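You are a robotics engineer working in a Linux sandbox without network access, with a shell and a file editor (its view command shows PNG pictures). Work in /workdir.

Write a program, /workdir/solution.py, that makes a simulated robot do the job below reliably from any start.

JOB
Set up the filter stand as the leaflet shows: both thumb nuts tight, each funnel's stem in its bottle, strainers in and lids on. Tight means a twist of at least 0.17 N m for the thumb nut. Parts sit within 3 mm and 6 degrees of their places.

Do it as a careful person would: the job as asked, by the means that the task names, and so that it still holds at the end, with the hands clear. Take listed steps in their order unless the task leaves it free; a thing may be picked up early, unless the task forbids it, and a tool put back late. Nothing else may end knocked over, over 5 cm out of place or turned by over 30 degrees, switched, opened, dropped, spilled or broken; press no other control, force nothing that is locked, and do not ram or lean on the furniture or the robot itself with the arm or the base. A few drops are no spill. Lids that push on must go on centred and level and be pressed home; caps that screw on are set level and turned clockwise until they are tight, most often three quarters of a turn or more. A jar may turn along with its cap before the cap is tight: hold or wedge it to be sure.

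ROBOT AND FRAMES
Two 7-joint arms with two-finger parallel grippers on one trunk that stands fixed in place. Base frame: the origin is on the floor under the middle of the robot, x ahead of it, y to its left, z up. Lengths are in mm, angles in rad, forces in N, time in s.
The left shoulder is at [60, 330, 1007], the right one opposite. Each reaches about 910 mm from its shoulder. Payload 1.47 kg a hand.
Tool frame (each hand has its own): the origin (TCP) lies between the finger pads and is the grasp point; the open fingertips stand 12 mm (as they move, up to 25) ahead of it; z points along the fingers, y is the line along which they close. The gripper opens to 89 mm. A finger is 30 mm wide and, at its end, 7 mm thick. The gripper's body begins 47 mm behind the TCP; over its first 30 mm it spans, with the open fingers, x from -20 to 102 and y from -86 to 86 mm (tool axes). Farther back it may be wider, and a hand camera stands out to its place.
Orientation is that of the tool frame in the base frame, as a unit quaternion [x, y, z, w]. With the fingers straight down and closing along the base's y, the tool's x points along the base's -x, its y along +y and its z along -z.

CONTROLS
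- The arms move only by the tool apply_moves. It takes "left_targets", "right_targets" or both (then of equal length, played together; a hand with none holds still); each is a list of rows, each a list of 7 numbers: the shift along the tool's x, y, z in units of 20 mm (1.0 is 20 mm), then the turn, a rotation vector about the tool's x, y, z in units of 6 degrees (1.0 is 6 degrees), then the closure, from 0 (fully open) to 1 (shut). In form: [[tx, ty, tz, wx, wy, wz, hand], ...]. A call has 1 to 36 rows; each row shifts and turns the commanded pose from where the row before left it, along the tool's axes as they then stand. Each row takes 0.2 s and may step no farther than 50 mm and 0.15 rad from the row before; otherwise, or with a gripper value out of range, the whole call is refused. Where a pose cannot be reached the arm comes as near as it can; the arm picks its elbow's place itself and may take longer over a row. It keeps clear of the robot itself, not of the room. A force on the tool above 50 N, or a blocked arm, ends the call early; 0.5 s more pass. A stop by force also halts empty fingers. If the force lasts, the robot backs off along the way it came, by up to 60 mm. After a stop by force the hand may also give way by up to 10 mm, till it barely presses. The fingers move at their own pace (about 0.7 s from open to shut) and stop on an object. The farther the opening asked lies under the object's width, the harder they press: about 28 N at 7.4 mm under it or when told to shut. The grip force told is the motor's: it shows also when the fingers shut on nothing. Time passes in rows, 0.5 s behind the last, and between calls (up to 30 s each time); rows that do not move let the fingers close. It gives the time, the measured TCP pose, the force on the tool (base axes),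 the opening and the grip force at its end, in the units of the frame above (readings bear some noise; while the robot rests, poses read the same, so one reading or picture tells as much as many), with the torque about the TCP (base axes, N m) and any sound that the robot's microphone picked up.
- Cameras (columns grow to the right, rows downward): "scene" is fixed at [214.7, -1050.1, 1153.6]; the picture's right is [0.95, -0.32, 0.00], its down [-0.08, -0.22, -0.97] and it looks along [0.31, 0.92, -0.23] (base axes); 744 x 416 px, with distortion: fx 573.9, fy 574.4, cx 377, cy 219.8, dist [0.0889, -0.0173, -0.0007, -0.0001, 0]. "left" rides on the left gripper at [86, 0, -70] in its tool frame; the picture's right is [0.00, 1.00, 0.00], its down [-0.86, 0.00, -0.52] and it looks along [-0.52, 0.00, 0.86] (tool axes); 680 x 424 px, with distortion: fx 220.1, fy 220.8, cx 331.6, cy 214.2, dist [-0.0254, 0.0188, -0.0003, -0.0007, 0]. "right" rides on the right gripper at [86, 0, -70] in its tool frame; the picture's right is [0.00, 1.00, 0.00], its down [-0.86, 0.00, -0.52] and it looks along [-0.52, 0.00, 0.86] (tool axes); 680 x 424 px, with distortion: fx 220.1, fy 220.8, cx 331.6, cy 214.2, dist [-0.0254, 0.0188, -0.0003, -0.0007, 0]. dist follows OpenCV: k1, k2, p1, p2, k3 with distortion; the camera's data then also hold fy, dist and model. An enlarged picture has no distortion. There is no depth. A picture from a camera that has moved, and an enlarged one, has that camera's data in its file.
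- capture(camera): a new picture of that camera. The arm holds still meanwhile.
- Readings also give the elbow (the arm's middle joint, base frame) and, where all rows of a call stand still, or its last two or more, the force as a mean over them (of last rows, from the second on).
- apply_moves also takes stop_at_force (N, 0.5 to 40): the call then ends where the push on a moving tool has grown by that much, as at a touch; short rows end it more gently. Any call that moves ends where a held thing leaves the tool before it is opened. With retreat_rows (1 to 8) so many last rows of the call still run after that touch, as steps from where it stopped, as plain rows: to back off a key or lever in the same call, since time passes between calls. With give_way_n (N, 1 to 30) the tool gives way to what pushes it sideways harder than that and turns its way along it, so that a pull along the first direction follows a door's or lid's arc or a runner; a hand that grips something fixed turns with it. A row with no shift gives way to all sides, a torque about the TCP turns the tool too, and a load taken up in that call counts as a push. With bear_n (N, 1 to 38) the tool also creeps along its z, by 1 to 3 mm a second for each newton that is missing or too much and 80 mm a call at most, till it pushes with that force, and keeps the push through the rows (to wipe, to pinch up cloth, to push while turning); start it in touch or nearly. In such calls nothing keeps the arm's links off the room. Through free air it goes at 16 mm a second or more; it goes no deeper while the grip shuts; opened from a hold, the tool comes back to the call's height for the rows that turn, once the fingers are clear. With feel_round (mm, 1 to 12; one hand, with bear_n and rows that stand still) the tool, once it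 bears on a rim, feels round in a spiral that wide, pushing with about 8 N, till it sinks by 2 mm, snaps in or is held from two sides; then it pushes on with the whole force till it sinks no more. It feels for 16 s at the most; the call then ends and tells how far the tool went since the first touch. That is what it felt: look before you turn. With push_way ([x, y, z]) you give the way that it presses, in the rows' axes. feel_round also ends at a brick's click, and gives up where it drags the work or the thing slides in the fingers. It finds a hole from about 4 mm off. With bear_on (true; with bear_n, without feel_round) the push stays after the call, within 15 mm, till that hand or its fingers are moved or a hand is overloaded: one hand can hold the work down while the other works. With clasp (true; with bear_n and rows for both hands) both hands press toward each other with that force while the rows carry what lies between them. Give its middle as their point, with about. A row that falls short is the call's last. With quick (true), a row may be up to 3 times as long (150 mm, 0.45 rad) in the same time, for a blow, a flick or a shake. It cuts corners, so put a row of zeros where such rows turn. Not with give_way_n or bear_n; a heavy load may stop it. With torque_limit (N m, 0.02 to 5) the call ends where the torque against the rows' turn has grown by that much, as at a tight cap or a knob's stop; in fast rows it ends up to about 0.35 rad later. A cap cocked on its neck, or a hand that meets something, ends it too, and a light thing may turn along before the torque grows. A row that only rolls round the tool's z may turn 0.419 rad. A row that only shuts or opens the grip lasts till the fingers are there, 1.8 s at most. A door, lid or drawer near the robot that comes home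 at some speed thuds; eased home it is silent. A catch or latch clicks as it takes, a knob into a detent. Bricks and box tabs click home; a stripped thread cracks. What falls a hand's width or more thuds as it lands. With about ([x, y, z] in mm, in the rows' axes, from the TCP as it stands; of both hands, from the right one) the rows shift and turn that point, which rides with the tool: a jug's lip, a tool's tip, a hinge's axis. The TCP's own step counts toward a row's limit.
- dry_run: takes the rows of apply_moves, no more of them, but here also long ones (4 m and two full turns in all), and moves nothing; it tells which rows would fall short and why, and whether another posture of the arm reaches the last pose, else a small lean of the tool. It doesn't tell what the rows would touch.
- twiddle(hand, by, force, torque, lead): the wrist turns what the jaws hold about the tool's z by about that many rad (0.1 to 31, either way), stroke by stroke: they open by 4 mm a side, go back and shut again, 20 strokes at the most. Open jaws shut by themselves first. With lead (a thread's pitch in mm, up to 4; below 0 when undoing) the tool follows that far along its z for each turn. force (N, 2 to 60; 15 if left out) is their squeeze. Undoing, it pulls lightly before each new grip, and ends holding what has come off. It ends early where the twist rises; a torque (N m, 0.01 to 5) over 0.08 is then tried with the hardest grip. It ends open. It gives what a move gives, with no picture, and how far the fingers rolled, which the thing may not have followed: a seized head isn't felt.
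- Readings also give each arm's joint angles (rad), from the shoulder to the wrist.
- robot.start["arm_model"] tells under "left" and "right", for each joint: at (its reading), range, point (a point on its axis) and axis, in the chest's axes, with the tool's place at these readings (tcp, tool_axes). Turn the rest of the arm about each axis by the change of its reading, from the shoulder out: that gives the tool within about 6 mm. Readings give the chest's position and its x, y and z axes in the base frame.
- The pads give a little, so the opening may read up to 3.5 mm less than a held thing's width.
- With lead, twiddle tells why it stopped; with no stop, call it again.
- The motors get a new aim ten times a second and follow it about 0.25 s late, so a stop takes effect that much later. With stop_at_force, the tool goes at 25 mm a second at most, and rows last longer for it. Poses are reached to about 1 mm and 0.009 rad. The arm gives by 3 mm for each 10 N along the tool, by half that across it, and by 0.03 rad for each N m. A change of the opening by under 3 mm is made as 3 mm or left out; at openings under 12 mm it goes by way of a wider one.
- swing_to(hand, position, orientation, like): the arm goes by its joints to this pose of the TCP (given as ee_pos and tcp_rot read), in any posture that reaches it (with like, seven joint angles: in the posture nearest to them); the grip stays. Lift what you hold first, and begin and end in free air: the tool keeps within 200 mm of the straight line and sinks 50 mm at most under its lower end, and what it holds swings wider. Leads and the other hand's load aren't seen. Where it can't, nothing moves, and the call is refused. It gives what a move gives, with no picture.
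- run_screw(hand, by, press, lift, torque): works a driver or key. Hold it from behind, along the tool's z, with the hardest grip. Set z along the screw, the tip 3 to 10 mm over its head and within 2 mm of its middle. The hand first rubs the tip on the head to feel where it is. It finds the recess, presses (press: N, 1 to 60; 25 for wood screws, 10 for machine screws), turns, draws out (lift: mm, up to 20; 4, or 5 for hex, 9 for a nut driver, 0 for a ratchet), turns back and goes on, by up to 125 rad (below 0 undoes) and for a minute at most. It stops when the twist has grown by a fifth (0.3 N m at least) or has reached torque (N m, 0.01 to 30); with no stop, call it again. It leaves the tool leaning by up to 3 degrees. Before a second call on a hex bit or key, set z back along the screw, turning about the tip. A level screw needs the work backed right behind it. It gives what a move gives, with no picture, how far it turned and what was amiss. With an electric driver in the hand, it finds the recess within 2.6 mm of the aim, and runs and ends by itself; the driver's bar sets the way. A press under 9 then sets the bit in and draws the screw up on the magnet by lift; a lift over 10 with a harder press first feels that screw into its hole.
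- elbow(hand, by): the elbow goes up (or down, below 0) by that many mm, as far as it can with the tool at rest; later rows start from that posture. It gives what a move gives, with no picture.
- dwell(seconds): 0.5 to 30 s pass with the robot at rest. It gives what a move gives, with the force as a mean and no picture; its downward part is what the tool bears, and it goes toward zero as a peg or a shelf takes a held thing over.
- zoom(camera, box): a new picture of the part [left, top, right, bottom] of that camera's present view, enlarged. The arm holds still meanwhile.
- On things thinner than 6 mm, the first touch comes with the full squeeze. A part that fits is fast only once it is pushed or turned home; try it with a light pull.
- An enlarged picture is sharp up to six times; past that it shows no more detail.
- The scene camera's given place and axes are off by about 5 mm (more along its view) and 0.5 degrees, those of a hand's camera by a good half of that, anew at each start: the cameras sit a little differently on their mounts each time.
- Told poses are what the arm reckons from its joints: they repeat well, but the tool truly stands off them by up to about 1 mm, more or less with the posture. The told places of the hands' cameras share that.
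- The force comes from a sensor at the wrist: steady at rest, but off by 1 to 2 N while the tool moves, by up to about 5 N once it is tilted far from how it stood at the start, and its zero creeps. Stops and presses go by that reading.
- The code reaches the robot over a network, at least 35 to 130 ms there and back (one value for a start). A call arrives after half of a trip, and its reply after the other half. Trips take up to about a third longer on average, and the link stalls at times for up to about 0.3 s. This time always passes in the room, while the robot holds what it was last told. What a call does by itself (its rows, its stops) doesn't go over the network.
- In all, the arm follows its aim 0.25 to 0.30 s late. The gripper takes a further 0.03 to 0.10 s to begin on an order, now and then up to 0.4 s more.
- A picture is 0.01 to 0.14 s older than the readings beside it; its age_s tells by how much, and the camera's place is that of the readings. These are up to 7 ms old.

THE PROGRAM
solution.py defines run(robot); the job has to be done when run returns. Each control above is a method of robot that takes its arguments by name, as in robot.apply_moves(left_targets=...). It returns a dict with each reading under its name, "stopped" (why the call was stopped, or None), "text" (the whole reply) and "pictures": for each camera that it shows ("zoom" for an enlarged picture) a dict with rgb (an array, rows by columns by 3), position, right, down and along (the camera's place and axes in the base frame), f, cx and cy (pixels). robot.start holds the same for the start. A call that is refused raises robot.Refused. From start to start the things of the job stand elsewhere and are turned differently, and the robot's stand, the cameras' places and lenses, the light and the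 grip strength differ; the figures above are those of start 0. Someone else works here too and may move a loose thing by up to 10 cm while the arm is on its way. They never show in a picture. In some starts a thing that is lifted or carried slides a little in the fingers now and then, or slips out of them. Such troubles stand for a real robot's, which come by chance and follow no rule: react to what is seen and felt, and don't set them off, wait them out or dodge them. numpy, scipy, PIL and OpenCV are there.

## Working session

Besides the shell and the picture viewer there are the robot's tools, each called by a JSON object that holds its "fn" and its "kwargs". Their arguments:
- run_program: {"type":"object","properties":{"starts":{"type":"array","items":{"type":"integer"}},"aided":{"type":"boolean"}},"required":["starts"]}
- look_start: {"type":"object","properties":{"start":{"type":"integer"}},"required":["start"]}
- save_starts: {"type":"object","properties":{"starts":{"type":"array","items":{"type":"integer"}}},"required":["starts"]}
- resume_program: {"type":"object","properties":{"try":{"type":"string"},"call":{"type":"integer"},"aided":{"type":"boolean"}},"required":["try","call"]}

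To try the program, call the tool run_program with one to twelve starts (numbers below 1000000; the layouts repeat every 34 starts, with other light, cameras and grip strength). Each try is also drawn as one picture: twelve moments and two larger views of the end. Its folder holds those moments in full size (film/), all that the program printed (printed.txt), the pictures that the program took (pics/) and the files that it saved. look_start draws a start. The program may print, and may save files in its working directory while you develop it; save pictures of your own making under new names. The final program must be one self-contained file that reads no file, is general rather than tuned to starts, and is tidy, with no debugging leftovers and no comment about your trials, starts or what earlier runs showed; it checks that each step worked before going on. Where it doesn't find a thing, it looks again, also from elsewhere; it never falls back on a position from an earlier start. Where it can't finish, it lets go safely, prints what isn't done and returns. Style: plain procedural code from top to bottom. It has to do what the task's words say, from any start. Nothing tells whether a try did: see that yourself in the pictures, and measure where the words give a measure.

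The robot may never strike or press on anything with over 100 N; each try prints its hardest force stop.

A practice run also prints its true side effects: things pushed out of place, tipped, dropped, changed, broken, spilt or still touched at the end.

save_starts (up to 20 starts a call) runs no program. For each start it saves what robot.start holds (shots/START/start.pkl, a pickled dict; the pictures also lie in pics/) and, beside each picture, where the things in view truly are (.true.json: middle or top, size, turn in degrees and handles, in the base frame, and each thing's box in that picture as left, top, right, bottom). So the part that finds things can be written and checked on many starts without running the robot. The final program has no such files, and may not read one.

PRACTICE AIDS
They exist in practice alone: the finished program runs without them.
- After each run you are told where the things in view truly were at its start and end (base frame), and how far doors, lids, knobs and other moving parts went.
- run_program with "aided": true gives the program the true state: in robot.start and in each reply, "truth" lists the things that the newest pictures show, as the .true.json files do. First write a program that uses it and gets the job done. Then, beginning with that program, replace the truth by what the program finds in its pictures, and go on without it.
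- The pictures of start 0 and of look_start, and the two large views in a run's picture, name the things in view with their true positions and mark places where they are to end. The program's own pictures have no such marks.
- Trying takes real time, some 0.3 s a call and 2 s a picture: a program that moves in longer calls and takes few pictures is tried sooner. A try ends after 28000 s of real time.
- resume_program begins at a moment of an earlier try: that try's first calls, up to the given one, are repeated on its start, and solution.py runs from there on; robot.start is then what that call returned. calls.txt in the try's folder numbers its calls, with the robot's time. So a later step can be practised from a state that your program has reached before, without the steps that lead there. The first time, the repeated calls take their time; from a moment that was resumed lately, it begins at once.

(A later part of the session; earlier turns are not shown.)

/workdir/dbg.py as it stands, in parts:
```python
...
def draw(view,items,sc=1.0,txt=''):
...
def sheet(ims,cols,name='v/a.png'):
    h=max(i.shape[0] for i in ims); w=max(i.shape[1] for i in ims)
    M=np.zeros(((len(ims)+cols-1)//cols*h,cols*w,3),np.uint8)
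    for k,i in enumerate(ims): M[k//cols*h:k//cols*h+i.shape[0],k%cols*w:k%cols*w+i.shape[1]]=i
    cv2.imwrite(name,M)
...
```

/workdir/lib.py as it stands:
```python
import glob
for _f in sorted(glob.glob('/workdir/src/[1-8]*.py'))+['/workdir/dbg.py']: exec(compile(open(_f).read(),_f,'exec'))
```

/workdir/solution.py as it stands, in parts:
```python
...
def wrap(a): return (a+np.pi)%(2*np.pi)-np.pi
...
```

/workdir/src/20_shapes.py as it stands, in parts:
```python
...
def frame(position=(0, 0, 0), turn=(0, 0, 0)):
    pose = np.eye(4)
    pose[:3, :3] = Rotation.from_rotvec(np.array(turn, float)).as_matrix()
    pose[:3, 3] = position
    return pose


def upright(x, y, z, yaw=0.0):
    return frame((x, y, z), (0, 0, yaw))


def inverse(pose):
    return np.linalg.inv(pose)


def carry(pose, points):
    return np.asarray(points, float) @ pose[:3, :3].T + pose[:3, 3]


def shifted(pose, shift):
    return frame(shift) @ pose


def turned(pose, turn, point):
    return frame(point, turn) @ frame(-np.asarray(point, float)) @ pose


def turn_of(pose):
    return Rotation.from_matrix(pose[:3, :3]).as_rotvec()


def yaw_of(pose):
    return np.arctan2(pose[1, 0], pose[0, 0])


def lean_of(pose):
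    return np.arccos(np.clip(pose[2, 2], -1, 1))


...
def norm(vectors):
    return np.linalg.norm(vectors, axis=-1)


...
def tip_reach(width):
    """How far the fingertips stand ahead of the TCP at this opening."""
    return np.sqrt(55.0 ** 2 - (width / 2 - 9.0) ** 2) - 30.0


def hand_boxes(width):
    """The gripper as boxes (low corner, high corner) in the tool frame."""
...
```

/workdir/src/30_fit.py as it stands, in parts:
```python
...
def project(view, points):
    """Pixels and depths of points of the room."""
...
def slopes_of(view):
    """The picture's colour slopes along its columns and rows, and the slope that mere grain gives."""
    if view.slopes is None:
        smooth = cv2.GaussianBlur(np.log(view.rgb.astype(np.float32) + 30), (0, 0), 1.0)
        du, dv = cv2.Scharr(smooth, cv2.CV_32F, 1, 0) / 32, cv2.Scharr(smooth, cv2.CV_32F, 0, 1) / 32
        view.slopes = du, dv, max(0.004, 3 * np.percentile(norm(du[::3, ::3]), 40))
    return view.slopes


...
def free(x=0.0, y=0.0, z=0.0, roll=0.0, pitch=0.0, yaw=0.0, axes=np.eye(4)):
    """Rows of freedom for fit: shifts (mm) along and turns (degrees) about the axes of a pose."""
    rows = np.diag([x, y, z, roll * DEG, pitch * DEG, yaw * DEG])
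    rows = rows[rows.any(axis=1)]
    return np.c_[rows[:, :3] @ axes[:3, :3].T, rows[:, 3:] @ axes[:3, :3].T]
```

View /workdir/v/a.png

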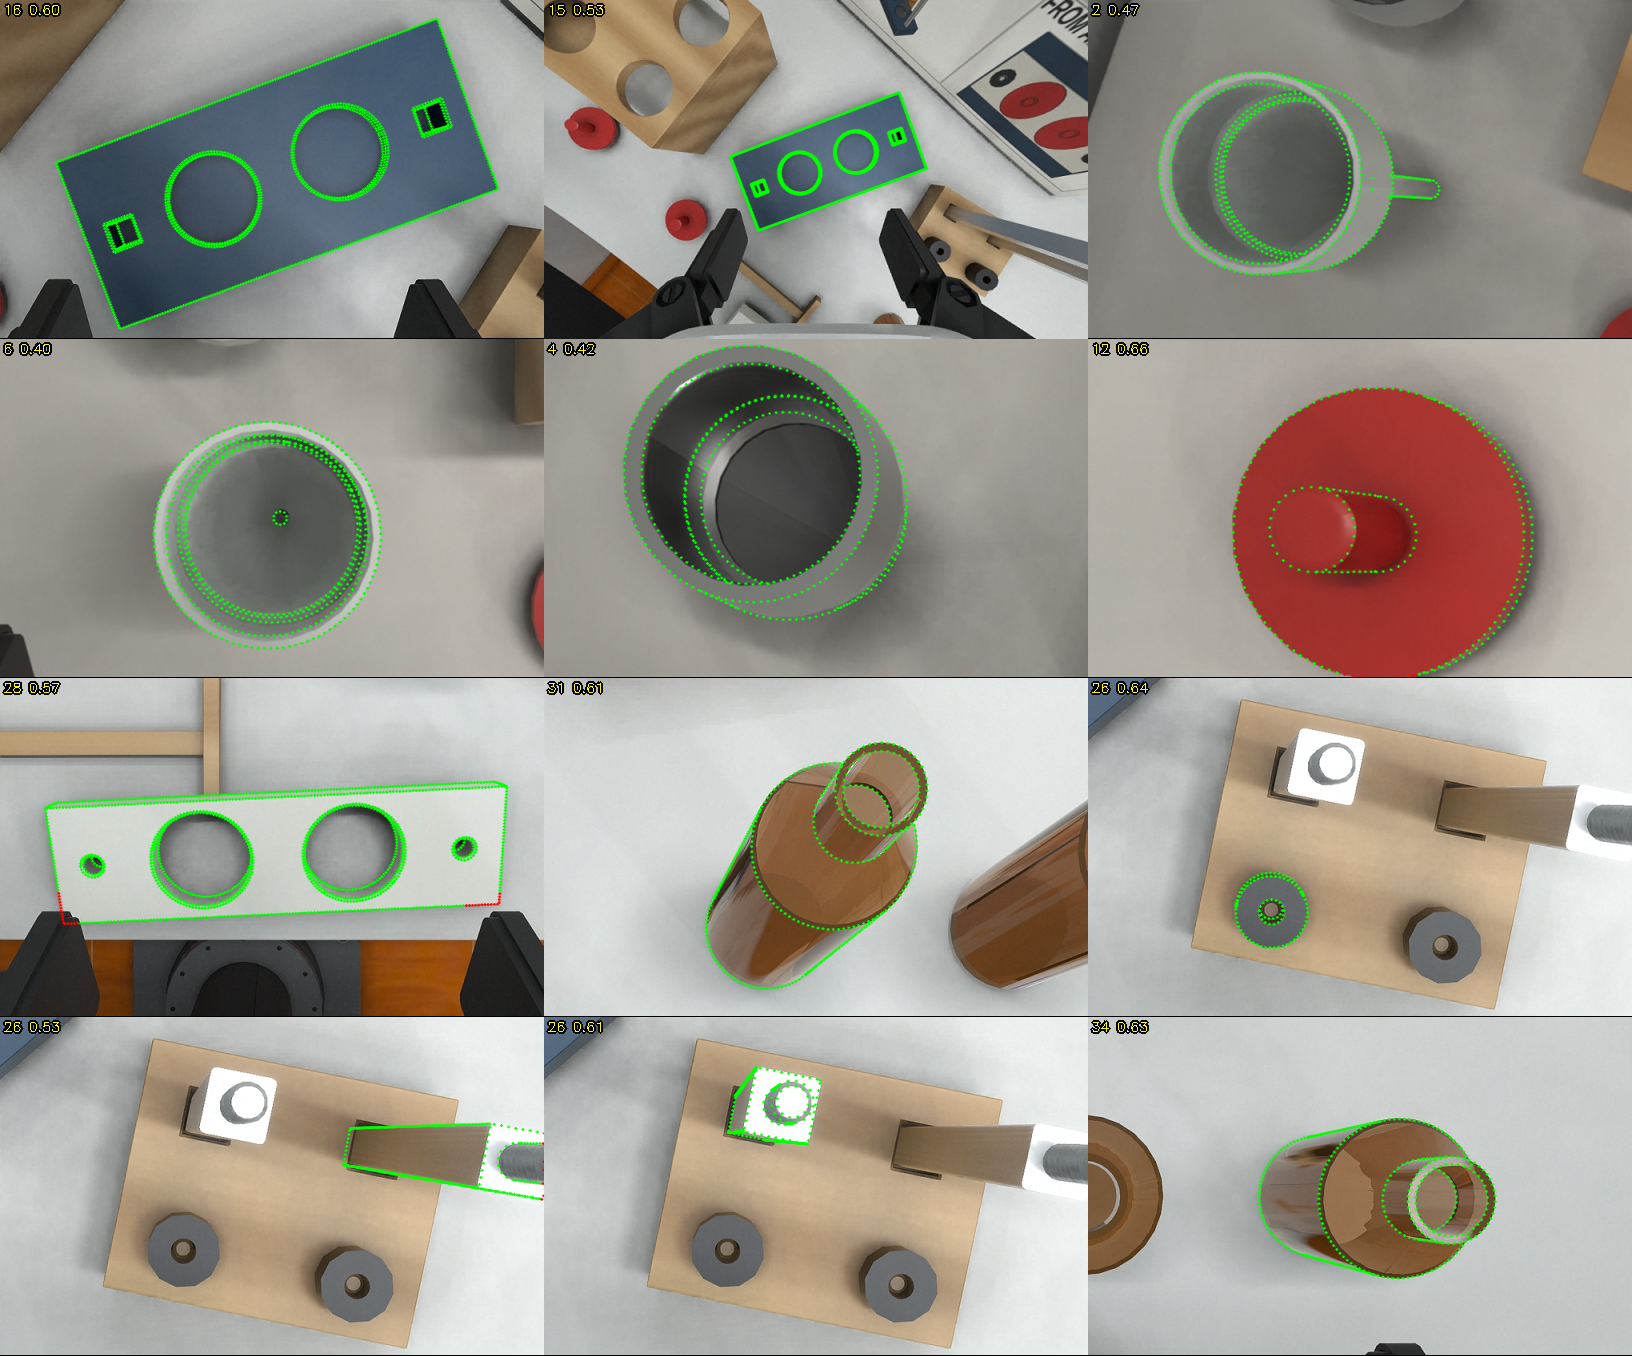

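```bash
cd /workdir; cat > t2.py <<'E'
from lib import *
st=pickle.load(open('shots/2/start.pkl','rb')); M=st['arm_model']; CH=np.array(st['chest position'])
def rot(a,t):
    K=np.array([[0,-a[2],a[1]],[a[2],0,-a[0]],[-a[1],a[0],0]]); return np.eye(3)+np.sin(t)*K+(1-np.cos(t))*K@K
def fk(h,q):
    m=M[h]; R=np.eye(3); p=CH.copy(); A=[];P=[]
    for a,c,t in zip(np.array(m['axis']),np.array(m['point']),q-np.array(m['at'])):
        a=a/norm(a); A.append(R@a); P.append(R@c+p); r=rot(a,t); p=p+R@(c-r@c); R=R@r
    T=np.eye(4); T[:3,:3]=R@np.array(m['tool_axes']).T; T[:3,3]=R@m['tcp']+p
    return T,np.array(A),np.array(P)
def ik(h,q,T,bias=0,ref=None):
    for it in range(3):
        C,A,P=fk(h,q); J=np.vstack([np.cross(A,C[:3,3]-P).T/300,A.T]); e=np.r_[(T[:3,3]-C[:3,3])/300,turn_of(T@inverse(C))]
        Ji=J.T@np.linalg.inv(J@J.T+1e-5*np.eye(6)); q=q+Ji@e
        if bias: q=q+(np.eye(7)-Ji@J)@(ref-q)*bias
    return q
def ori(p,yaw,tilt): return frame(p,(0,0,yaw*DEG))@np.diag([1.,-1,-1,1])@frame(turn=(0,tilt*DEG,0))
import re
for h in HANDS:
    prev=None
    for l in open('runs/005_start2/printed.txt'):
        m=re.match(r'go (\S+) (\S+) '+h+r' \[(.*?)\].*J \[(.*?)\] E \[(.*?)\]',l)
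        if not m: continue
        x=np.array([*map(float,m[3].split()),float(m[1]),float(m[2])]); q=np.array(eval(m[4]))
        if prev is not None:
            qq=prev[1]
            for t in np.linspace(0,1,20): y=prev[0]+(x-prev[0])*t; qq=ik(h,qq,ori(y[:3],y[3],y[4]))
            print(h,x,q,qq.round(2),m[5],fk(h,qq)[2][3].round())
        prev=x,q
E
python3 t2.py
```

```text
left [ 480.  330. 1000.    0.   30.] [ 0.29 -0.55 -0.29  2.64 -0.3   0.52  0.22] [ 0.26 -0.54 -0.26  2.64 -0.27  0.52  0.2 ]  -41  375 1284 [ -41.  371. 1284.]
left [450. 300. 900.  20.  30.] [-0.07 -0.4   0.18  2.82 -0.56  0.29  0.97] [-0.06 -0.41  0.16  2.82 -0.57  0.3   0.97]   -6  316 1297 [  -8.  318. 1297.]
left [430. 440. 900.   0.  30.] [ 0.24 -0.52 -0.72  2.87 -0.42  0.22 -0.1 ] [ 0.24 -0.52 -0.71  2.87 -0.44  0.22 -0.08]  -40  390 1281 [ -41.  390. 1281.]
left [500. 420. 900.  20.  30.] [-0.05 -0.19 -0.2   2.67 -0.56  0.16  0.62] [-0.03 -0.2  -0.23  2.67 -0.56  0.17  0.61]   54  340 1304 [  52.  342. 1304.]
left [370. 250. 900.   0.  30.] [ 0.31 -0.78 -0.06  3.08 -0.48  0.37  0.67] [ 0.3  -0.79 -0.05  3.08 -0.45  0.37  0.65] -101  384 1251 [-102.  383. 1251.]
left [370. 250. 800.   0.  30.] [ 0.76 -0.24 -0.71  2.88 -2.03  0.19  2.02] [-0.75 -0.36  1.01  3.13 -0.46 -0.34  0.78]   61  376 1301 [  35.  246. 1291.]
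left [ 370.  250. 1000.    0.   30.] [ 0.67 -0.91 -0.43  3.   -0.87  0.66  0.92] [ 0.82 -1.05 -0.4   2.82 -0.75  0.97  0.86]  -85  472 1224 [ -82.  512. 1195.]
left [ 450.  330. 1060.    0.    0.] [ 0.97 -0.46 -0.78  2.07 -0.33  1.42  0.3 ] [ 1.   -0.48 -0.8   2.07 -0.34  1.42  0.31]   36  432 1286 [  37.  436. 1284.]
right [ 500.    0. 1000.   30.   30.] [ 0.05 -0.08  0.6   2.22 -0.04  0.47  0.18] [ 0.03 -0.08  0.62  2.22 -0.05  0.46  0.18]   78 -299 1303 [  79. -299. 1303.]
right [530.  70. 870.  40.  30.] [ 0.24  0.4   0.44  2.06 -0.6   0.22  0.46] [ 0.24  0.41  0.44  2.07 -0.6   0.21  0.46]  209 -271 1258 [ 209. -271. 1258.]
right [ 530.   70. 1000.   40.   30.] [ 0.05  0.19  0.69  1.96 -0.24  0.52  0.18] [ 0.04  0.19  0.7   1.97 -0.25  0.51  0.18]  153 -292 1287 [ 154. -293. 1287.]
right [580. -70. 980.  20.  30.] [-0.07  0.07  0.55  2.14 -0.21  0.43  0.28] [-0.08  0.08  0.56  2.14 -0.24  0.43  0.3 ]  127 -307 1296 [ 128. -308. 1296.]
right [350. -52. 980.   0.  30.] [ 0.14 -0.63  0.75  2.59  0.05  0.68  0.83] [ 0.17 -0.61  0.72  2.59 -0.    0.67  0.87]  -86 -314 1266 [ -80. -319. 1270.]
right [330. -52. 880.   0.  30.] [ 0.01 -0.52  1.01  2.76 -0.    0.38  1.03] [-0.   -0.52  1.02  2.77 -0.01  0.37  1.03]  -62 -286 1275 [ -61. -285. 1275.]
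right [ 420. -122.  900.    0.   30.] [-0.13 -0.41  0.77  2.74 -0.1   0.27  0.75] [-0.15 -0.41  0.78  2.74 -0.1   0.27  0.75]  -16 -283 1291 [ -16. -281. 1291.]
right [ 450. -250. 1060.    0.    0.] [-0.03 -0.29  0.2   2.06  0.06  1.36  0.15] [-0.04 -0.28  0.21  2.06  0.06  1.36  0.15]   27 -319 1303 [  28. -318. 1303.]
```

```bash
cd /workdir
python3 - <<'E'
s=open('src/30_fit.py').read()
s=s.replace('''        smooth = cv2.GaussianBlur(np.log(view.rgb.astype(np.float32) + 30), (0, 0), 1.0)
        du, dv = cv2.Scharr(smooth, cv2.CV_32F, 1, 0) / 32, cv2.Scharr(smooth, cv2.CV_32F, 0, 1) / 32
''','''        smooth = cv2.GaussianBlur(view.rgb.astype(np.float32), (0, 0), 1.0)
        light = cv2.blur(smooth.mean(axis=2), (31, 31))[..., None] + 40
        du, dv = (cv2.Scharr(smooth, cv2.CV_32F, i, 1 - i) / (32 * light) for i in (1, 0))
''')
open('src/30_fit.py','w').write(s)
E
cat > src/40_arm.py <<'E'

# ---------------------------------------------------------------- the arms

class Trouble(Exception):
    """A step did not work."""


state = SimpleNamespace()


def call(control, **arguments):
    state.reading = getattr(state.robot, control)(**arguments)
    return state.reading


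def tool_of(hand):
    pose = frame(state.reading[hand + "_ee_pos"])
    pose[:3, :3] = Rotation.from_quat(state.reading[hand + "_tcp_rot"]).as_matrix()
    return pose


def width_of(hand):
    return state.reading[hand + "_gripper_width"]


def force_of(hand):
    return np.array(state.reading[hand + "_force"])


def joints_of(hand):
    return np.array(state.reading[hand + "_joint angles"])


def tool_pose(position, heading, tilt=0.0):
    """Fingers down, the camera on the side of the heading, and the fingers leaning that way by tilt."""
    return frame(position, (0, 0, heading)) @ np.diag([1.0, -1.0, -1.0, 1.0]) @ frame(turn=(0, tilt, 0))


def heading_of(tool):
    return np.arctan2(tool[0, 1], -tool[1, 1])


def shoulder(hand):
    return state.chest + state.model[hand]["point"][0]


def bearing(hand, point):
    x, y, _ = point - shoulder(hand)
    return np.arctan2(y, x)


def forward(hand, joints):
    """The tool's pose, the joints' axes and a point on each."""
    model = state.model[hand]
    axes, points = np.array(model["axis"]), np.array(model["point"])
    turns = Rotation.from_rotvec(axes * (joints - model["at"])[:, None]).as_matrix()
    turn, shift = np.eye(3), state.chest
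    for i in range(7):
        own_shift = points[i] - turns[i] @ points[i]
        axes[i], points[i] = turn @ axes[i], turn @ points[i] + shift
        turn, shift = turn @ turns[i], shift + turn @ own_shift
    pose = np.eye(4)
    pose[:3, :3], pose[:3, 3] = turn @ np.array(model["tool_axes"]).T, turn @ model["tcp"] + shift
    return pose, axes, points


def follow(hand, joints, goal, rounds=2, upright_elbow=False):
    """Joint angles for a pose by least change, as the arm finds them, or with the elbow up and off the wall."""
    for _ in range(rounds):
        pose, axes, points = forward(hand, joints)
        effect = np.vstack([np.cross(axes, pose[:3, 3] - points).T / 300, axes.T])
        error = np.r_[(goal[:3, 3] - pose[:3, 3]) / 300, turn_of(goal @ inverse(pose))]
        if upright_elbow:
            side = np.cross(UP, points[4] - points[0])
            side /= norm(side)
            row = np.r_[np.cross(axes[:3], points[3] - points[:3]) @ side, np.zeros(4)]
            effect = np.vstack([effect, row / 300])
            error = np.r_[error, ((-45 if hand == "left" else 0) - (points[3] - points[0]) @ side) / 300]
        step = effect.T @ np.linalg.solve(effect @ effect.T + 1e-4 * np.eye(len(error)), error)
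        joints = joints + step / max(1.0, abs(step).max() / 0.4)
    return joints


def posture(hand, goal):
    """The wanted joint angles at a pose."""
    mirror = -1 if hand == "left" else 1
    azimuth = bearing(hand, goal[:3, 3])
    seed = np.array([mirror * azimuth, 0.4, 0, 1.5, 0, 1.0, -mirror * wrap(heading_of(goal) - azimuth)])
    return follow(hand, seed, goal, 12, upright_elbow=True)


def comfortable(hand, joints, goal):
    """Whether these joint angles reach the pose well inside their ranges and away from singular postures."""
    low, high = np.array(state.model[hand]["range"]).T
    return (norm(forward(hand, joints)[0][:3, 3] - goal[:3, 3]) < 3 and 0.47 < joints[3] < 2.9 and joints[5] > 0.17
            and (joints > low + 0.12).all() and (joints < high - 0.12).all())


def stretch(hand, tool):
    """How far the wrist is from the shoulder; the arm spans 635 at the most."""
    way = tool[:3, 3] - 247 * tool[:3, 2] - shoulder(hand)
    along = way @ tool[:3, 2]
    return np.hypot(along, norm(way - along * tool[:3, 2]) - 76)


def within_reach(hand, tool, limit=625.0):
    """The pose, drawn level toward the shoulder as far as the arm's length asks."""
    for _ in range(4):
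        azimuth = bearing(hand, tool[:3, 3])
        excess = max(0.0, stretch(hand, tool) - limit)
        tool = shifted(tool, -excess * np.array([np.cos(azimuth), np.sin(azimuth), 0]))
    return tool


def between(hand, start, goal, step=40.0, turn=0.14, wrist=None):
    """Poses from start to goal; the wrist rolls the way that its range allows."""
    azimuths = [bearing(hand, pose[:3, 3]) for pose in (start, goal)]
    first = wrap(heading_of(start) - azimuths[0])
    if wrist is not None:
        first = wrist + wrap(first - wrist)
    headings = [azimuths[0] + first, azimuths[1] + wrap(heading_of(goal) - azimuths[1])]
    if abs(wrap(headings[1] - headings[0])) < 0.2:
        headings[1] = headings[0] + wrap(headings[1] - headings[0])
    leans = [inverse(tool_pose(pose[:3, 3], heading)) @ pose for pose, heading in zip((start, goal), headings)]
    change, roll = turn_of(inverse(leans[0]) @ leans[1]), headings[1] - headings[0]
    shift = goal[:3, 3] - start[:3, 3]
    count = int(np.ceil(max(norm(shift) / step, np.hypot(roll, norm(change)) / turn, 1)))
    return [tool_pose(start[:3, 3] + t * shift, headings[0] + t * roll) @ leans[0] @ frame(turn=t * change)
            for t in np.arange(1, count + 1) / count]


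def rows_for(start, poses, closure):
    steps = [inverse(a) @ b for a, b in zip([start] + poses, poses)]
    return [[*map(float, step[:3, 3] / 20), *map(float, turn_of(step) / (6 * DEG)), closure] for step in steps]


def drive(hand, poses, **options):
    """Moves through the poses; tells why the move was stopped, or None."""
    rows = rows_for(tool_of(hand), poses, state.closure[hand])
    size = int(np.ceil(len(rows) / np.ceil(len(rows) / 36)))
    for i in range(0, len(rows), size):
        if call("apply_moves", **{hand + "_targets": rows[i:i + size]}, **options)["stopped"]:
            break
    return state.reading["stopped"]


def slide(hand, goal, step=30.0, rest=1, **options):
    """Moves straight to a pose near by."""
    poses = between(hand, tool_of(hand), goal, step, 0.1)
    return drive(hand, poses + poses[-1:] * rest, **options)


def settle(hand, goal, point=None, tolerance=0.35):
    """Moves to a pose near by and corrects until a point that rides with the tool is where it should be."""
    point = np.array([0, 0, 15.0]) if point is None else point
    for _ in range(4):
        tool = tool_of(hand)
        miss = carry(goal, point) - carry(tool, point)
        askew = norm(turn_of(inverse(tool) @ goal))
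        if norm(miss) < tolerance and askew < 0.5 * DEG:
            break
        if slide(hand, goal if askew > 0.3 * DEG else shifted(tool, miss)):
            raise Trouble(f"the {hand} hand met something: {state.reading['stopped']}")


def set_opening(hand, width, rest=2):
    state.closure[hand] = float(np.clip(1 - width / 88.8, 0, 1))
    call("apply_moves", **{hand + "_targets": [[0.0] * 6 + [state.closure[hand]]] * rest})

E
cat > src/50_plan.py <<'E'

# ---------------------------------------------------------------- keeping clear of things

def thing(kind, pose):
    return SimpleNamespace(kind=kind, pose=pose, placed=False)


def box_points(low, high, spacing):
    axes = [np.linspace(a, b, int(np.ceil((b - a) / spacing)) + 1) for a, b in zip(low, high)]
    points = np.stack(np.meshgrid(*axes), axis=-1).reshape(-1, 3)
    return points[((points == low) | (points == high)).any(axis=1)]


def hand_points(width):
    return np.vstack([box_points(low, high, 8 if high[2] > -30 else 14) for low, high in hand_boxes(width)])


def part_points(kind):
    points = []
    for body in SHAPES[kind]:
        for z in np.linspace(body.z[0], body.z[-1], int((body.z[-1] - body.z[0]) / 12) + 2) if body.solid else ():
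            a, b = np.interp(z, body.z, body.a), np.interp(z, body.z, body.b)
            angle = np.arange(12) * np.pi / 6
            points.append(np.c_[a * np.cos(angle), a * np.sin(angle), z + 0 * angle] if body.round
                          else box_points(np.array([-a, -b, z]), np.array([a, b, z]), 12))
    return np.vstack(points)


def gap_to(item, points):
    """The least distance from the points to a thing, its holes taken as filled."""
    x, y, z = carry(inverse(item.pose), points).T
    gap = np.inf
    for body in SHAPES[item.kind]:
        if body.solid:
            a, b = np.interp(z, body.z, body.a), np.interp(z, body.z, body.b)
            side = np.hypot(x, y) - a if body.round else np.maximum(abs(x) - a, abs(y) - b)
            beyond = np.maximum(body.z[0] - z, z - body.z[-1])
            gaps = np.where((side > 0) & (beyond > 0), np.hypot(side, beyond), np.maximum(side, beyond))
            gap = min(gap, gaps.min())
    return gap


def clearance(points, items):
    low, high = points.min(axis=0) - 140, points.max(axis=0) + 140
    near = [item for item in items if ((item.pose[:2, 3] > low[:2]) & (item.pose[:2, 3] < high[:2])).all()]
    points = points[points[:, 2] < TABLE + 260]
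    return min([gap_to(item, points) for item in near if len(points)] + [100.0])


def room_clearance(points, near):
    """The gap to the side wall and the leaflet, both taken to stand as close behind the parts as they can."""
    wall = max([480.0] + [item.pose[1, 3] + 100 for item in state.things])
    leaflet = max(near[0] + 45, carry(state.base.pose, part_points("base"))[:, 0].max() + 20)
    return min(wall - points[:, 1].max(), (leaflet + 0.45 * (points[:, 2] - TABLE) - points[:, 0]).min())


def route(hand, goal):
    """The lowest way to a pose that keeps the hand and its load above the things between."""
    start, held = tool_of(hand), state.held[hand]
    points = hand_points(width_of(hand))[::3]
    if held:
        points = np.vstack([points, carry(held.in_hand, part_points(held.kind))])
    items = [item for item in state.things if item is not held]
    wrist = joints_of(hand)[6] * (1 if hand == "left" else -1)
    ends = [clearance(carry(pose, points), items) for pose in (start, goal)]
    drop = max(pose[2, 3] - carry(pose, points)[:, 2].min() for pose in (start, goal))
    short = norm(goal[:2, 3] - start[:2, 3]) < 30 and norm(turn_of(inverse(start) @ goal)) < 0.3
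    floor = min(start[2, 3], goal[2, 3]) if short else TABLE + (120 if state.surveyed else 200) + drop
    best = None
    for height in floor + np.arange(0, 200, 15):
        tops = [within_reach(hand, shifted(pose, max(0, height - pose[2, 3]) * UP), max(628, stretch(hand, pose)))
                for pose in (start, goal)]
        up = [shifted(start, (tops[0][:3, 3] - start[:3, 3]) * t) for t in steps_between(start, tops[0])]
        down = [shifted(tops[1], (goal[:3, 3] - tops[1][:3, 3]) * t) for t in steps_between(tops[1], goal)]
        limit = max(628, stretch(hand, start), stretch(hand, goal))
        over = [within_reach(hand, pose, limit) for pose in between(hand, tops[0], tops[1], 30, wrist=wrist)]
        margin = min(clearance(carry(pose, points), items) - min(16, end - 2)
                     for poses, end in ((up, ends[0]), (over, max(ends) if not short else min(ends)), (down, ends[1]))
                     for pose in poses)
        if best is None or margin > best[0] + 1:
            best = margin, up + over + down
        if margin >= 0:
            break
    if best[0] < -10:
        raise Trouble(f"no clear way for the {hand} hand")
    return best[1]


def steps_between(start, goal):
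    count = int(np.ceil(norm(goal[:3, 3] - start[:3, 3]) / 30 - 0.01))
    return np.arange(1, count + 1) / max(count, 1)


def raise_elbow(hand):
    """Swivels the elbow back to its wanted place, with the tool at rest."""
    tool, joints = tool_of(hand), joints_of(hand)
    wanted = follow(hand, joints, tool, 12, upright_elbow=True)
    off = norm(forward(hand, wanted)[2][3] - forward(hand, joints)[2][3])
    if off > 30 and comfortable(hand, wanted, tool):
        try:
            call("swing_to", hand=hand, position=state.reading[hand + "_ee_pos"],
                 orientation=state.reading[hand + "_tcp_rot"], like=[float(angle) for angle in wanted])
        except state.robot.Refused:
            pass


def travel(hand, goal):
    """Takes a hand to a pose in free air, with the other hand out of the way."""
    other = HANDS[1 - HANDS.index(hand)]
    if state.busy == other:
        state.busy = None
        travel(other, park_pose(other))
    state.busy = hand
    if drive(hand, route(hand, goal) + [goal]):
        raise Trouble(f"the {hand} hand met something: {state.reading['stopped']}")
    points = carry(tool_of(hand), hand_points(width_of(hand)))
    if clearance(points, state.things) > 25 and points[:, 2].min() > TABLE + 130 and not state.held[hand]:
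        raise_elbow(hand)


def park_pose(hand):
    return tool_pose((430, 320, 1100) if hand == "left" else (420, -470, 1100), 0.0)


# ---------------------------------------------------------------- choosing a grip

# The width across the grip, the height of the fingertips on the part, and that of its top.
GRIPS = {"bottle": (48, 38, 92), "post": (14, 112, 170), "bridge": (58, 1.5, 12), "nut": (24, 1.8, 13),
         "funnel": (54, 70, 82), "strainer": (54, 40.5, 51), "lid": (14, 11.5, 27)}


def grip_on(kind, pose, heading, tilt, along=0.0):
    """The tool's pose when it holds a part that stands at this pose; heading is in the part's frame."""
    width, tips, _ = GRIPS[kind]
    edge = -7.0 * min(1.0, tilt / (25 * DEG)) * (kind != "bridge")
    crossing = (along, 0, tips + (edge + 15) * np.sin(tilt))
    return pose @ tool_pose(crossing, heading, tilt) @ frame((-edge, 0, -tip_reach(width)))


def grip_cost(hand, kind, tool, tilt, opening, lift, items):
    """How awkward it is to work at this pose and up to lift above it; inf where it can't be done."""
    swing = abs(wrap(heading_of(tool) - bearing(hand, tool[:3, 3])))
    reach = max(stretch(hand, tool), stretch(hand, shifted(tool, lift * UP)))
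    if swing > (150 if tilt == 0 else 75) * DEG or reach > 633:
        return np.inf
    points = carry(tool @ frame((0, 0, 0)), hand_points(opening))
    gap = clearance(np.vstack([points, points[points[:, 2] < tool[2, 3] + 70] + 25 * UP]), items)
    room = room_clearance(points, tool[:3, 3])
    if gap < 0.5 or room < -15:
        return np.inf
    return (20 / (gap + 1) + max(0, 25 - room) / 8 + max(0, reach - 600) / 15 + (swing / (150 * DEG)) ** 2 * 0.7
            + 4 * clutter(points))


def clutter(points):
    return 0.0


def choose_grip(part, goal, hands=HANDS):
    """The hand, the tool's pose at the part and that at its goal with which the part is best moved."""
    kind = part.kind
    width, tips, top = GRIPS[kind]
    step = {"post": 90, "bridge": 180}.get(kind, 15) * DEG
    sides = [(hand, tilt * DEG, along) for hand in hands for tilt in (0, 12, 24, 36, 48)
             for along in ((0, -20, 20, -40, 40) if kind == "bridge" else (0,))]
    items = [item for item in state.things if item is not part]
    around = [item for item in items if not (item.kind == "bridge" and item.placed and kind != "post")]
    options = []
    for hand, tilt, along in sides:
        picks, places = [], []
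        for heading in np.arange(0, 2 * np.pi - 0.01, step):
            way = along * np.cos(heading)
            tool = grip_on(kind, part.pose, heading, tilt, way)
            picks.append((grip_cost(hand, kind, tool, tilt, width + 16, top - tips + 25, items), tool))
            tool = grip_on(kind, goal, heading, tilt, way)
            cost = grip_cost(hand, kind, tool, tilt, width + 9, ENTRY[kind] + 15, around)
            places.append((cost + (stroke_cost(hand, tool, goal) if kind == "nut" else 0), tool))
        for pick, place in itertools.product(*[sorted(poses, key=lambda pose: pose[0])[:3]
                                               for poses in (picks, places)]):
            options.append((pick[0] + place[0] + tilt / (12 * DEG) + abs(along) / 20, hand, pick[1], place[1]))
    for cost, hand, pick, place in sorted(options, key=lambda option: option[0]):
        if cost < np.inf and all(comfortable(hand, posture(hand, tool), tool) for tool in (pick, place)):
            return hand, pick, place
    raise Trouble(f"no grip reaches the {kind} and its place")


# How far a part goes down from where it enters until it sits.
ENTRY = {"bottle": 5, "post": 18, "bridge": 24, "nut": 12, "funnel": 68, "strainer": 38, "lid": 6}


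def stroke_cost(hand, tool, goal):
    ends = [turned(shifted(tool, 12 * UP), angle * DEG * UP, goal[:3, 3]) for angle in (-40, 40)]
    return 0.0 if max(stretch(hand, end) for end in ends) < 630 else np.inf

E
cat > src/60_look.py <<'E'

# ---------------------------------------------------------------- looking

def capture(hand):
    picture = call("capture", camera=hand)["pictures"][hand]
    return make_view(picture, state.correction[hand], tool_of(hand), width_of(hand))


def close_up(hand, points, margin=8.0):
    """An enlarged picture that takes in the points."""
    lens = state.lens[hand]
    lens.pose = tool_of(hand) @ state.mount[hand] @ state.correction[hand]
    pixels, depth = project(lens, points)
    size = np.array(lens.rgb.shape[1::-1], float)
    pixels = np.clip(pixels[depth > 10] if (depth > 10).any() else size[None] / 2, 0, size)
    border = margin * lens.fx / max(depth.min(), 80)
    half = size * np.clip(((np.ptp(pixels, axis=0) / 2 + border) / size).max(), 1 / 11, 0.5)
    middle = np.clip((pixels.min(axis=0) + pixels.max(axis=0)) / 2, half, size - half)
    box = [int(value) for value in (*(middle - half), *(middle + half))]
    picture = call("zoom", camera=hand, box=box)["pictures"]["zoom"]
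    return make_view(picture, state.correction[hand], tool_of(hand), width_of(hand))


def look_at(hand, kind, pose, margin=8.0):
    return close_up(hand, carry(pose, part_points(kind)), margin)


def viewpoint(hand, point, swing, tilt, height, aside=0.0):
    """A tool pose at that height from which the hand's camera looks at a point."""
    heading = bearing(hand, point) + swing
    tool = tool_pose((0, 0, height), heading, tilt)
    camera = tool @ state.mount[hand]
    axis = camera[:3, 2] - 0.2 * camera[:3, 1]
    spot = camera[:3, 3] + axis * (point[2] - camera[2, 3]) / axis[2] + aside * camera[:3, 0]
    return within_reach(hand, shifted(tool, (point - spot) * (1, 1, 0)), 610)


def calibrate(hand):
    """Finds how the hand's camera truly sits, from the base seen from several sides."""
    base, seen = state.base, []
    for swing, tilt, height in ((-100, 0, 975), (-30, 22, 975), (35, 22, 975), (100, 0, 975)):
        travel(hand, viewpoint(hand, carry(base.pose, (0, 0, 24)), swing * DEG, tilt * DEG, height))
        view = look_at(hand, "base", base.pose, 14)
        pose, score, length = fit("base", base.pose, [view], free(9, 9, 6, 1, 1, 2))
        if score > 0.3 and length > 700:
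            seen.append((view.told, inverse(view.pose) @ pose))
    if len(seen) < 3:
        raise Trouble("the base is not seen well")

    def misses(values):
        correction, pose = frame(values[:3], values[3:6]), upright(*values[6:8], TABLE, values[8])
        errors = [inverse(pose) @ told @ correction @ in_camera for told, in_camera in seen]
        return np.concatenate([np.r_[error[:3, 3] / 0.4, turn_of(error) / (0.15 * DEG)] for error in errors]
                              + [values[:3] / 3, values[3:6] / (0.3 * DEG)])

    guess = np.r_[np.zeros(6), base.pose[:2, 3], yaw_of(base.pose)]
    result = optimize.least_squares(misses, guess, loss="soft_l1", x_scale="jac")
    state.correction[hand] = frame(result.x[:3], result.x[3:6])
    base.pose = upright(*result.x[6:8], TABLE, result.x[8])
    return result


def begin(robot):
    start = robot.start
    state.robot, state.reading, state.model = robot, start, start["arm_model"]
    state.chest = np.array(start["chest position"], float)
    state.closure, state.held = dict.fromkeys(HANDS, 0.0), dict.fromkeys(HANDS)
    state.correction = {hand: np.eye(4) for hand in HANDS}
    state.lens = {hand: make_view(start["pictures"][hand], np.eye(4)) for hand in HANDS}
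    state.mount = {hand: inverse(tool_of(hand)) @ state.lens[hand].told for hand in HANDS}
    state.things, state.base, state.busy, state.surveyed = [], None, None, False

E
cat > dev.py <<'E'

# ======== development wrapper
import pickle as _pk, time as _tm
LOG=[]; VERBOSE=[True]
np.set_printoptions(suppress=True,linewidth=250,precision=2)
def pstr(p): return '%s r%s'%(p[:3,3].round(2),(turn_of(p)/DEG).round(2))
_call=call
def call(control,**k):
    r=_call(control,**k); state.n=getattr(state,'n',0)+1
    ex=[l for l in r['text'].split('\n') if not l.startswith(('left_','right_','time','chest','left joints','right joints','stops so','hardest'))]
    if control not in('zoom','capture') and (VERBOSE[0] or ex):
        h=k.get('hand') or ('left' if 'left_targets' in k else 'right' if 'right_targets' in k else state.busy or 'right')
        print('   #%d %.0fs %s %s'%(state.n,r['time'],control[:5],h[0]),len(k.get(h+'_targets',[])),r[h+'_ee_pos'],'F',r[h+'_force'],'T',r[h+'_torque'],'w',r[h+'_gripper_width'],'Ey',int(r[h+'_elbow'][1]),'J',np.round(r[h+'_joint angles'][3:],2),ex or '')
    return r
_make_view=make_view
def make_view(*a,**k):
    v=_make_view(*a,**k); v.n=getattr(state,'n',0); return v
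_fit=fit
def fit(kind,pose,views,freedom,others=(),**k):
    r=_fit(kind,pose,views,freedom,others,**k)
    if getattr(state,'quiet',0): return r
    LOG.append(dict(kind=kind,start=pose,views=views,freedom=np.array(freedom),others=[SimpleNamespace(kind=o.kind,pose=o.pose.copy()) for o in others],k=k,result=r))
    print('  fit%d @%d'%(len(LOG)-1,views[-1].n),kind,pstr(r[0]),'d',(r[0]-pose)[:3,3].round(1),'s %.2f n %d'%r[1:])
    return r
EXTRA={}
def dump():
    vs={id(v):v for e in LOG for v in e['views']}
    for l in EXTRA.values():
        if isinstance(l,list): vs.update({id(v):v for v in l if hasattr(v,'rgb')})
    for v in vs.values():
        v.slopes=None
        for a in ('cache',):
            if hasattr(v,a): delattr(v,a)
        if v.rgb.ndim==3: v.rgb=cv2.imencode('.jpg',v.rgb,[1,97,cv2.IMWRITE_JPEG_SAMPLING_FACTOR,cv2.IMWRITE_JPEG_SAMPLING_FACTOR_444])[1].ravel()
    _pk.dump((LOG,EXTRA),open('log.pkl','wb'))
NAMES={'filter stand base':'base','funnel bridge':'bridge','square post':'post','catch bottle':'bottle','plastic funnel':'funnel','cone strainer':'strainer','strainer lid':'lid','thumb nut':'nut','funnel rack':'rack'}
def true_things(tr):
    return [thing(NAMES[t['name']],upright(t['centre'][0],t['centre'][1],t['foot_top_z'][0],t['yaw']*DEG)) for t in tr if t['name'] in NAMES]
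E
cat >> dbg.py <<'E'
def load(run):
    LOG,EXTRA=pickle.load(open(glob.glob('/workdir/runs/%s*/log.pkl'%run)[0],'rb'))
    vs=[v for e in LOG for v in e['views']]+[v for l in EXTRA.values() if isinstance(l,list) for v in l if hasattr(v,'rgb')]
    for v in vs:
        if v.rgb.ndim==1: v.rgb=cv2.imdecode(v.rgb,1)
    return LOG,EXTRA
E
cat > sf.py <<'E'
# sf.py run cols scale idx...  (idx 'r12' = raw)
from lib import *
import sys
LOG,_=load(sys.argv[1]); ims=[]
for a in sys.argv[4:]:
    e=LOG[int(a.lstrip('r'))]
    ims.append(draw(e['views'][-1],[] if a[0]=='r' else [(e['kind'],e['result'][0],e['others'])],float(sys.argv[3]),'%s %s %.2f'%(a,e['kind'],e['result'][1])))
sheet(ims,int(sys.argv[2]))
E
cat > e2.py <<'E'
def seat(kind,s):
    x,z={'bottle':(36,19),'post':(88,6),'bridge':(0,152),'nut':(88,164),'funnel':(36,96),'strainer':(36,140),'lid':(36,185)}[kind]
    return state.base.pose@frame((s*x,0,z))
def move(part,s,hands=HANDS,after=None):
    kind=part.kind; width,tips,top=GRIPS[kind]; print('=====',kind,s)
    goal=seat(kind,s)
    hand,pick,place=choose_grip(part,goal,hands); print('grip',hand,heading_of(pick)/DEG,heading_of(place)/DEG,lean_of(pick@np.diag([1,-1,-1,1.]))/DEG)
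    others=[t for t in state.things if t is not part]
    state.closure[hand]=1-(width+18)/88.8
    travel(hand,shifted(pick,(top-tips+25)*UP))
    v=look_at(hand,kind,part.pose)
    fr=free(5,5,0,0,0,2 if kind in('post','bridge') else 0)
    p,sc,n=fit(kind,part.pose,[v],fr,others)
    pick=p@inverse(part.pose)@pick; part.pose=p
    settle(hand,shifted(pick,(top-tips+8)*UP),tolerance=0.6)
    slide(hand,pick,15); settle(hand,pick)
    p,sc,n=fit(kind,part.pose,[look_at(hand,kind,part.pose)],fr,others)
    set_opening(hand,width+3,1); set_opening(hand,width-9,3)
    part.in_hand=inverse(tool_of(hand))@part.pose; state.held[hand]=part
    slide(hand,shifted(tool_of(hand),(75 if kind=='funnel' and part.pose[2,3]>745 else 30)*UP),15)
    travel(hand,shifted(place,(ENTRY[kind]+8)*UP))
    hold=lambda: tool_of(hand)@part.in_hand
    part.pose=hold()
    v=look_at(hand,kind,hold(),12); t=tool_of(hand)
    p,sc,n=fit(kind,hold(),[v],free(4,1,4,0,4,0,t),others,pivot=carry(t,(0,0,15)))
    print('inhand change',pstr(inverse(part.in_hand)@inverse(t)@p)); part.in_hand=inverse(t)@p; part.pose=p
    if kind in('bottle','post'):
        b,sc,n=fit('base',state.base.pose,[look_at(hand,'base',state.base.pose),v],free(3,3,0,0,0,1),[t for t in state.things if t is not state.base]); state.base.pose=b
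    elif kind=='bridge':
        for o in state.things:
            if o.kind=='post': fit('post',o.pose,[look_at(hand,'post',o.pose)],free(3,3),[t for t in state.things if t is not o])
        b,sc,n=fit('base',state.base.pose,[look_at(hand,'base',state.base.pose)],free(3,3,0,0,0,1),[t for t in state.things if t is not state.base]); state.base.pose=b
    else:
        o=[o for o in state.things if o.kind=='bridge'][0]
        b,sc,n=fit('bridge',o.pose,[look_at(hand,'bridge',o.pose),v],free(3,3,0,0,0,1),[t for t in state.things if t is not o]); o.pose=b; state.base.pose=b@frame((0,0,-152))
    goal=seat(kind,s)
    k=min(range(360),key=lambda a:norm(turn_of(inverse(part.pose)@goal@frame(turn=a*DEG*UP))) if a%{'post':90,'bridge':180}.get(kind,1)==0 else 9)
    goal=goal@frame(turn=k*DEG*UP)
    place=goal@inverse(part.in_hand)
    settle(hand,shifted(place,(ENTRY[kind]+3)*UP),part.in_hand[:3,3])
    if ENTRY[kind]>30:
        slide(hand,shifted(place,12*UP),5,stop_at_force=5); settle(hand,shifted(place,12*UP),part.in_hand[:3,3])
    slide(hand,shifted(place,-3*UP),1.5,stop_at_force=5)
    print('depth miss',(tool_of(hand)-place)[:3,3])
    if after: after(hand,place)
    call('dwell',seconds=0.5)
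    set_opening(hand,width+9,3); state.held[hand]=None; part.pose=goal; part.placed=True
    slide(hand,shifted(tool_of(hand),(top-tips+25)*UP),15)
    fit(kind,goal,[look_at(hand,kind,goal)],free(3,3,3),others)
def screw(hand,place):
    call('zoom',camera='scene',box=[330,200,500,300])
    for i in range(3):
        r=call('twiddle',hand=hand,by=31.,force=15,torque=0.25,lead=1.25); print((tool_of(hand)-place)[:3,3])
        call('zoom',camera='scene',box=[330,200,500,300])
        if r['stopped']: break
def run(robot):
  try:
    begin(robot); state.things=true_things(robot.start['truth']); state.base=[t for t in state.things if t.kind=='base'][0]
    for h in HANDS: state.busy=None; travel(h,park_pose(h))
    for h in HANDS:
        r=calibrate(h); print('calib',h,r.x[:3],r.x[3:6]/DEG,r.x[6:8],r.x[8]/DEG,'\n',r.fun.reshape(-1,6))
    state.surveyed=True
    g=tool_of('right')
    for dx in (0.3,0.3,0.3,-0.3,-0.3,1,-1):
        g=shifted(g,(dx,dx,dx)); call('apply_moves',right_targets=rows_for(shifted(g,(-dx,-dx,-dx)),[g],0.)); print(pstr(tool_of('right')@inverse(g))[-22:],(tool_of('right')-g)[:3,3])
    call('dwell',seconds=1);print(pstr(tool_of('right')@inverse(g))[-22:],(tool_of('right')-g)[:3,3])
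    for kind in('bottle','post','bridge','nut','funnel','strainer','lid'):
        ps=sorted([t for t in state.things if t.kind==kind],key=lambda t:-t.pose[1,3])
        for p,s in zip(ps,(-1,1)): move(p,s,after=screw if kind=='nut' else None)
  finally: dump()
E
cat src/[1-6]*.py dev.py e2.py > solution.py
```

```text
(no output)
```

{"fn": "run_program", "kwargs": {"starts": [5], "aided": true}}

```text
start 5: the program crashed; ended at 22 s after 8 calls; force stops 0; side effects: none; picture: runs/006_start5/film.png
truly, at the start (base frame, mm): filter stand base middle [570.0, -34.0, 752.0], turned -79.0 degrees; funnel bridge middle [436.0, -5.0, 756.0], turned -81.0 degrees; square post middle [678.0, -227.0, 831.0], turned -82.0 degrees; catch bottle middle [516.0, -211.0, 786.0], turned -46.0 degrees; plastic funnel middle [711.0, 12.0, 781.0], turned -16.0 degrees; cone strainer middle [768.0, 288.0, 765.0], turned 162.0 degrees; strainer lid middle [418.0, 331.0, 754.0], turned -177.0 degrees; square post middle [687.0, -287.0, 831.0], turned -82.0 degrees; catch bottle middle [430.0, -195.0, 786.0], turned -42.0 degrees; plastic funnel middle [474.0, 207.0, 781.0], turned 23.0 degrees; cone strainer middle [715.0, 125.0, 765.0], turned 83.0 degrees; strainer lid middle [632.0, 388.0, 754.0], turned -108.0 degrees; thumb nut middle [632.0, -233.0, 772.0], turned -82.0 degrees; thumb nut middle [640.0, -293.0, 772.0], turned -82.0 degrees; funnel rack middle [610.0, 250.0, 779.0], turned -90.0 degrees; bridge rest middle [436.0, -5.0, 745.0], turned -81.0 degrees
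truly, at the end (base frame, mm): filter stand base middle [570.0, -34.0, 752.0], turned -79.0 degrees; funnel bridge middle [436.0, -5.0, 756.0], turned -81.0 degrees; square post middle [678.0, -227.0, 831.0], turned -82.0 degrees; catch bottle middle [516.0, -211.0, 786.0], turned -46.0 degrees; plastic funnel middle [711.0, 12.0, 781.0], turned -16.0 degrees; cone strainer middle [768.0, 288.0, 765.0], turned 162.0 degrees; strainer lid middle [418.0, 331.0, 754.0], turned -177.0 degrees; square post middle [687.0, -287.0, 831.0], turned -82.0 degrees; catch bottle middle [430.0, -195.0, 786.0], turned -42.0 degrees; plastic funnel middle [474.0, 207.0, 781.0], turned 23.0 degrees; cone strainer middle [715.0, 125.0, 765.0], turned 83.0 degrees; strainer lid middle [632.0, 388.0, 754.0], turned -108.0 degrees; thumb nut middle [632.0, -233.0, 772.0], turned -82.0 degrees; thumb nut middle [640.0, -293.0, 772.0], turned -82.0 degrees; bridge rest middle [436.0, -5.0, 745.0], turned -81.0 degrees; post block middle [661.0, -260.0, 756.0], turned -82.0 degrees
   #1 5s apply l 24 [429.8, 320.2, 1099.3] F [0.4, 0.1, 0.0] T [-0.02, 0.05, 0.0] w 88.8 Ey 333 J [ 2.02 -0.01  1.48  0.04] 
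   #2 7s swing l 0 [429.8, 319.7, 1099.4] F [-0.1, 0.3, 0.2] T [-0.06, -0.04, -0.01] w 88.8 Ey 287 J [ 2.02  0.13  1.49 -0.1 ] 
   #3 12s apply r 24 [419.9, -469.3, 1100.0] F [0.0, -0.1, -0.1] T [0.01, 0.01, 0.0] w 88.8 Ey -391 J [ 1.96 -0.24  1.51 -0.14] 
   #4 14s swing r 0 [419.9, -469.1, 1100.0] F [-0.1, -0.2, -0.1] T [0.02, -0.01, 0.0] w 88.8 Ey -315 J [ 1.97  0.    1.48 -0.37] 
   #5 15s apply r 2 [419.7, -470.2, 1100.0] F [-0.1, 0.0, -0.1] T [0.0, -0.01, -0.01] w 88.8 Ey -316 J [ 1.97  0.    1.48 -0.37] 
   #6 19s apply l 18 [559.7, -44.2, 974.7] F [0.2, 0.4, 0.3] T [-0.07, 0.01, 0.0] w 88.8 Ey 256 J [ 1.26 -0.39  1.37 -1.51] 
   #7 22s swing l 0 [559.9, -44.2, 975.2] F [0.3, 0.6, 0.6] T [-0.08, 0.04, 0.0] w 88.8 Ey 176 J [ 1.26  0.28  1.35 -1.87] 
Traceback (most recent call last):
  File "solution.py", line 873, in run
    r=calibrate(h); print('calib',h,r.x[:3],r.x[3:6]/DEG,r.x[6:8],r.x[8]/DEG,'\n',r.fun.reshape(-1,6))
  File "solution.py", line 745, in calibrate
    view = look_at(hand, "base", base.pose, 14)
  File "solution.py", line 727, in look_at
    return close_up(hand, carry(pose, part_points(kind)), margin)
  File "solution.py", line 723, in close_up
    return make_view(picture, state.correction[hand], tool_of(hand), width_of(hand))
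                                                      ~~~~~~~^^^^^^
  File "solution.py", line 356, in tool_of
    pose = frame(state.reading[hand + "_ee_pos"])
                 ~~~~~~~~~~~~~^^^^^^^^^^^^^^^^^^
KeyError: 'left_ee_pos'
```

```bash
cd /workdir; python3 - <<'E'
import re
def sub(f,a,b,n=1):
    s=open(f).read(); assert a in s,(f,a); open(f,'w').write(s.replace(a,b))
sub('src/40_arm.py','''    state.reading = getattr(state.robot, control)(**arguments)
    return state.reading
''','''    reply = getattr(state.robot, control)(**arguments)
    if "left_ee_pos" in reply:
        state.reading = reply
    return reply
''')
sub('src/40_arm.py','''            error = np.r_[error, ((-45 if hand == "left" else 0) - (points[3] - points[0]) @ side) / 300]
''','''            aside = (points[3] - points[0]) @ side
            error = np.r_[error, (-np.clip(points[3, 1] - aside * side[1] - 285, 0, 50) - aside) / 300]
''')
sub('src/60_look.py','''def capture(hand):
    picture = call("capture", camera=hand)["pictures"][hand]
    return make_view(picture, state.correction[hand], tool_of(hand), width_of(hand))
''','''def hand_view(hand, picture):
    view = make_view(picture, state.correction[hand], width=width_of(hand))
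    view.hand, view.tool = hand, view.told @ inverse(state.mount[hand])
    return view


def capture(hand):
    return hand_view(hand, call("capture", camera=hand)["pictures"][hand])
''')
sub('src/60_look.py','''    picture = call("zoom", camera=hand, box=box)["pictures"]["zoom"]
    return make_view(picture, state.correction[hand], tool_of(hand), width_of(hand))
''','''    return hand_view(hand, call("zoom", camera=hand, box=box)["pictures"]["zoom"])
''')
E
cat > ed.py <<'E'
def sub(f,a,b):
    s=open(f).read(); assert s.count(a)==1,(f,s.count(a),a); open(f,'w').write(s.replace(a,b))
E
cat src/[1-6]*.py dev.py e2.py > solution.py
```

```text
(no output)
```

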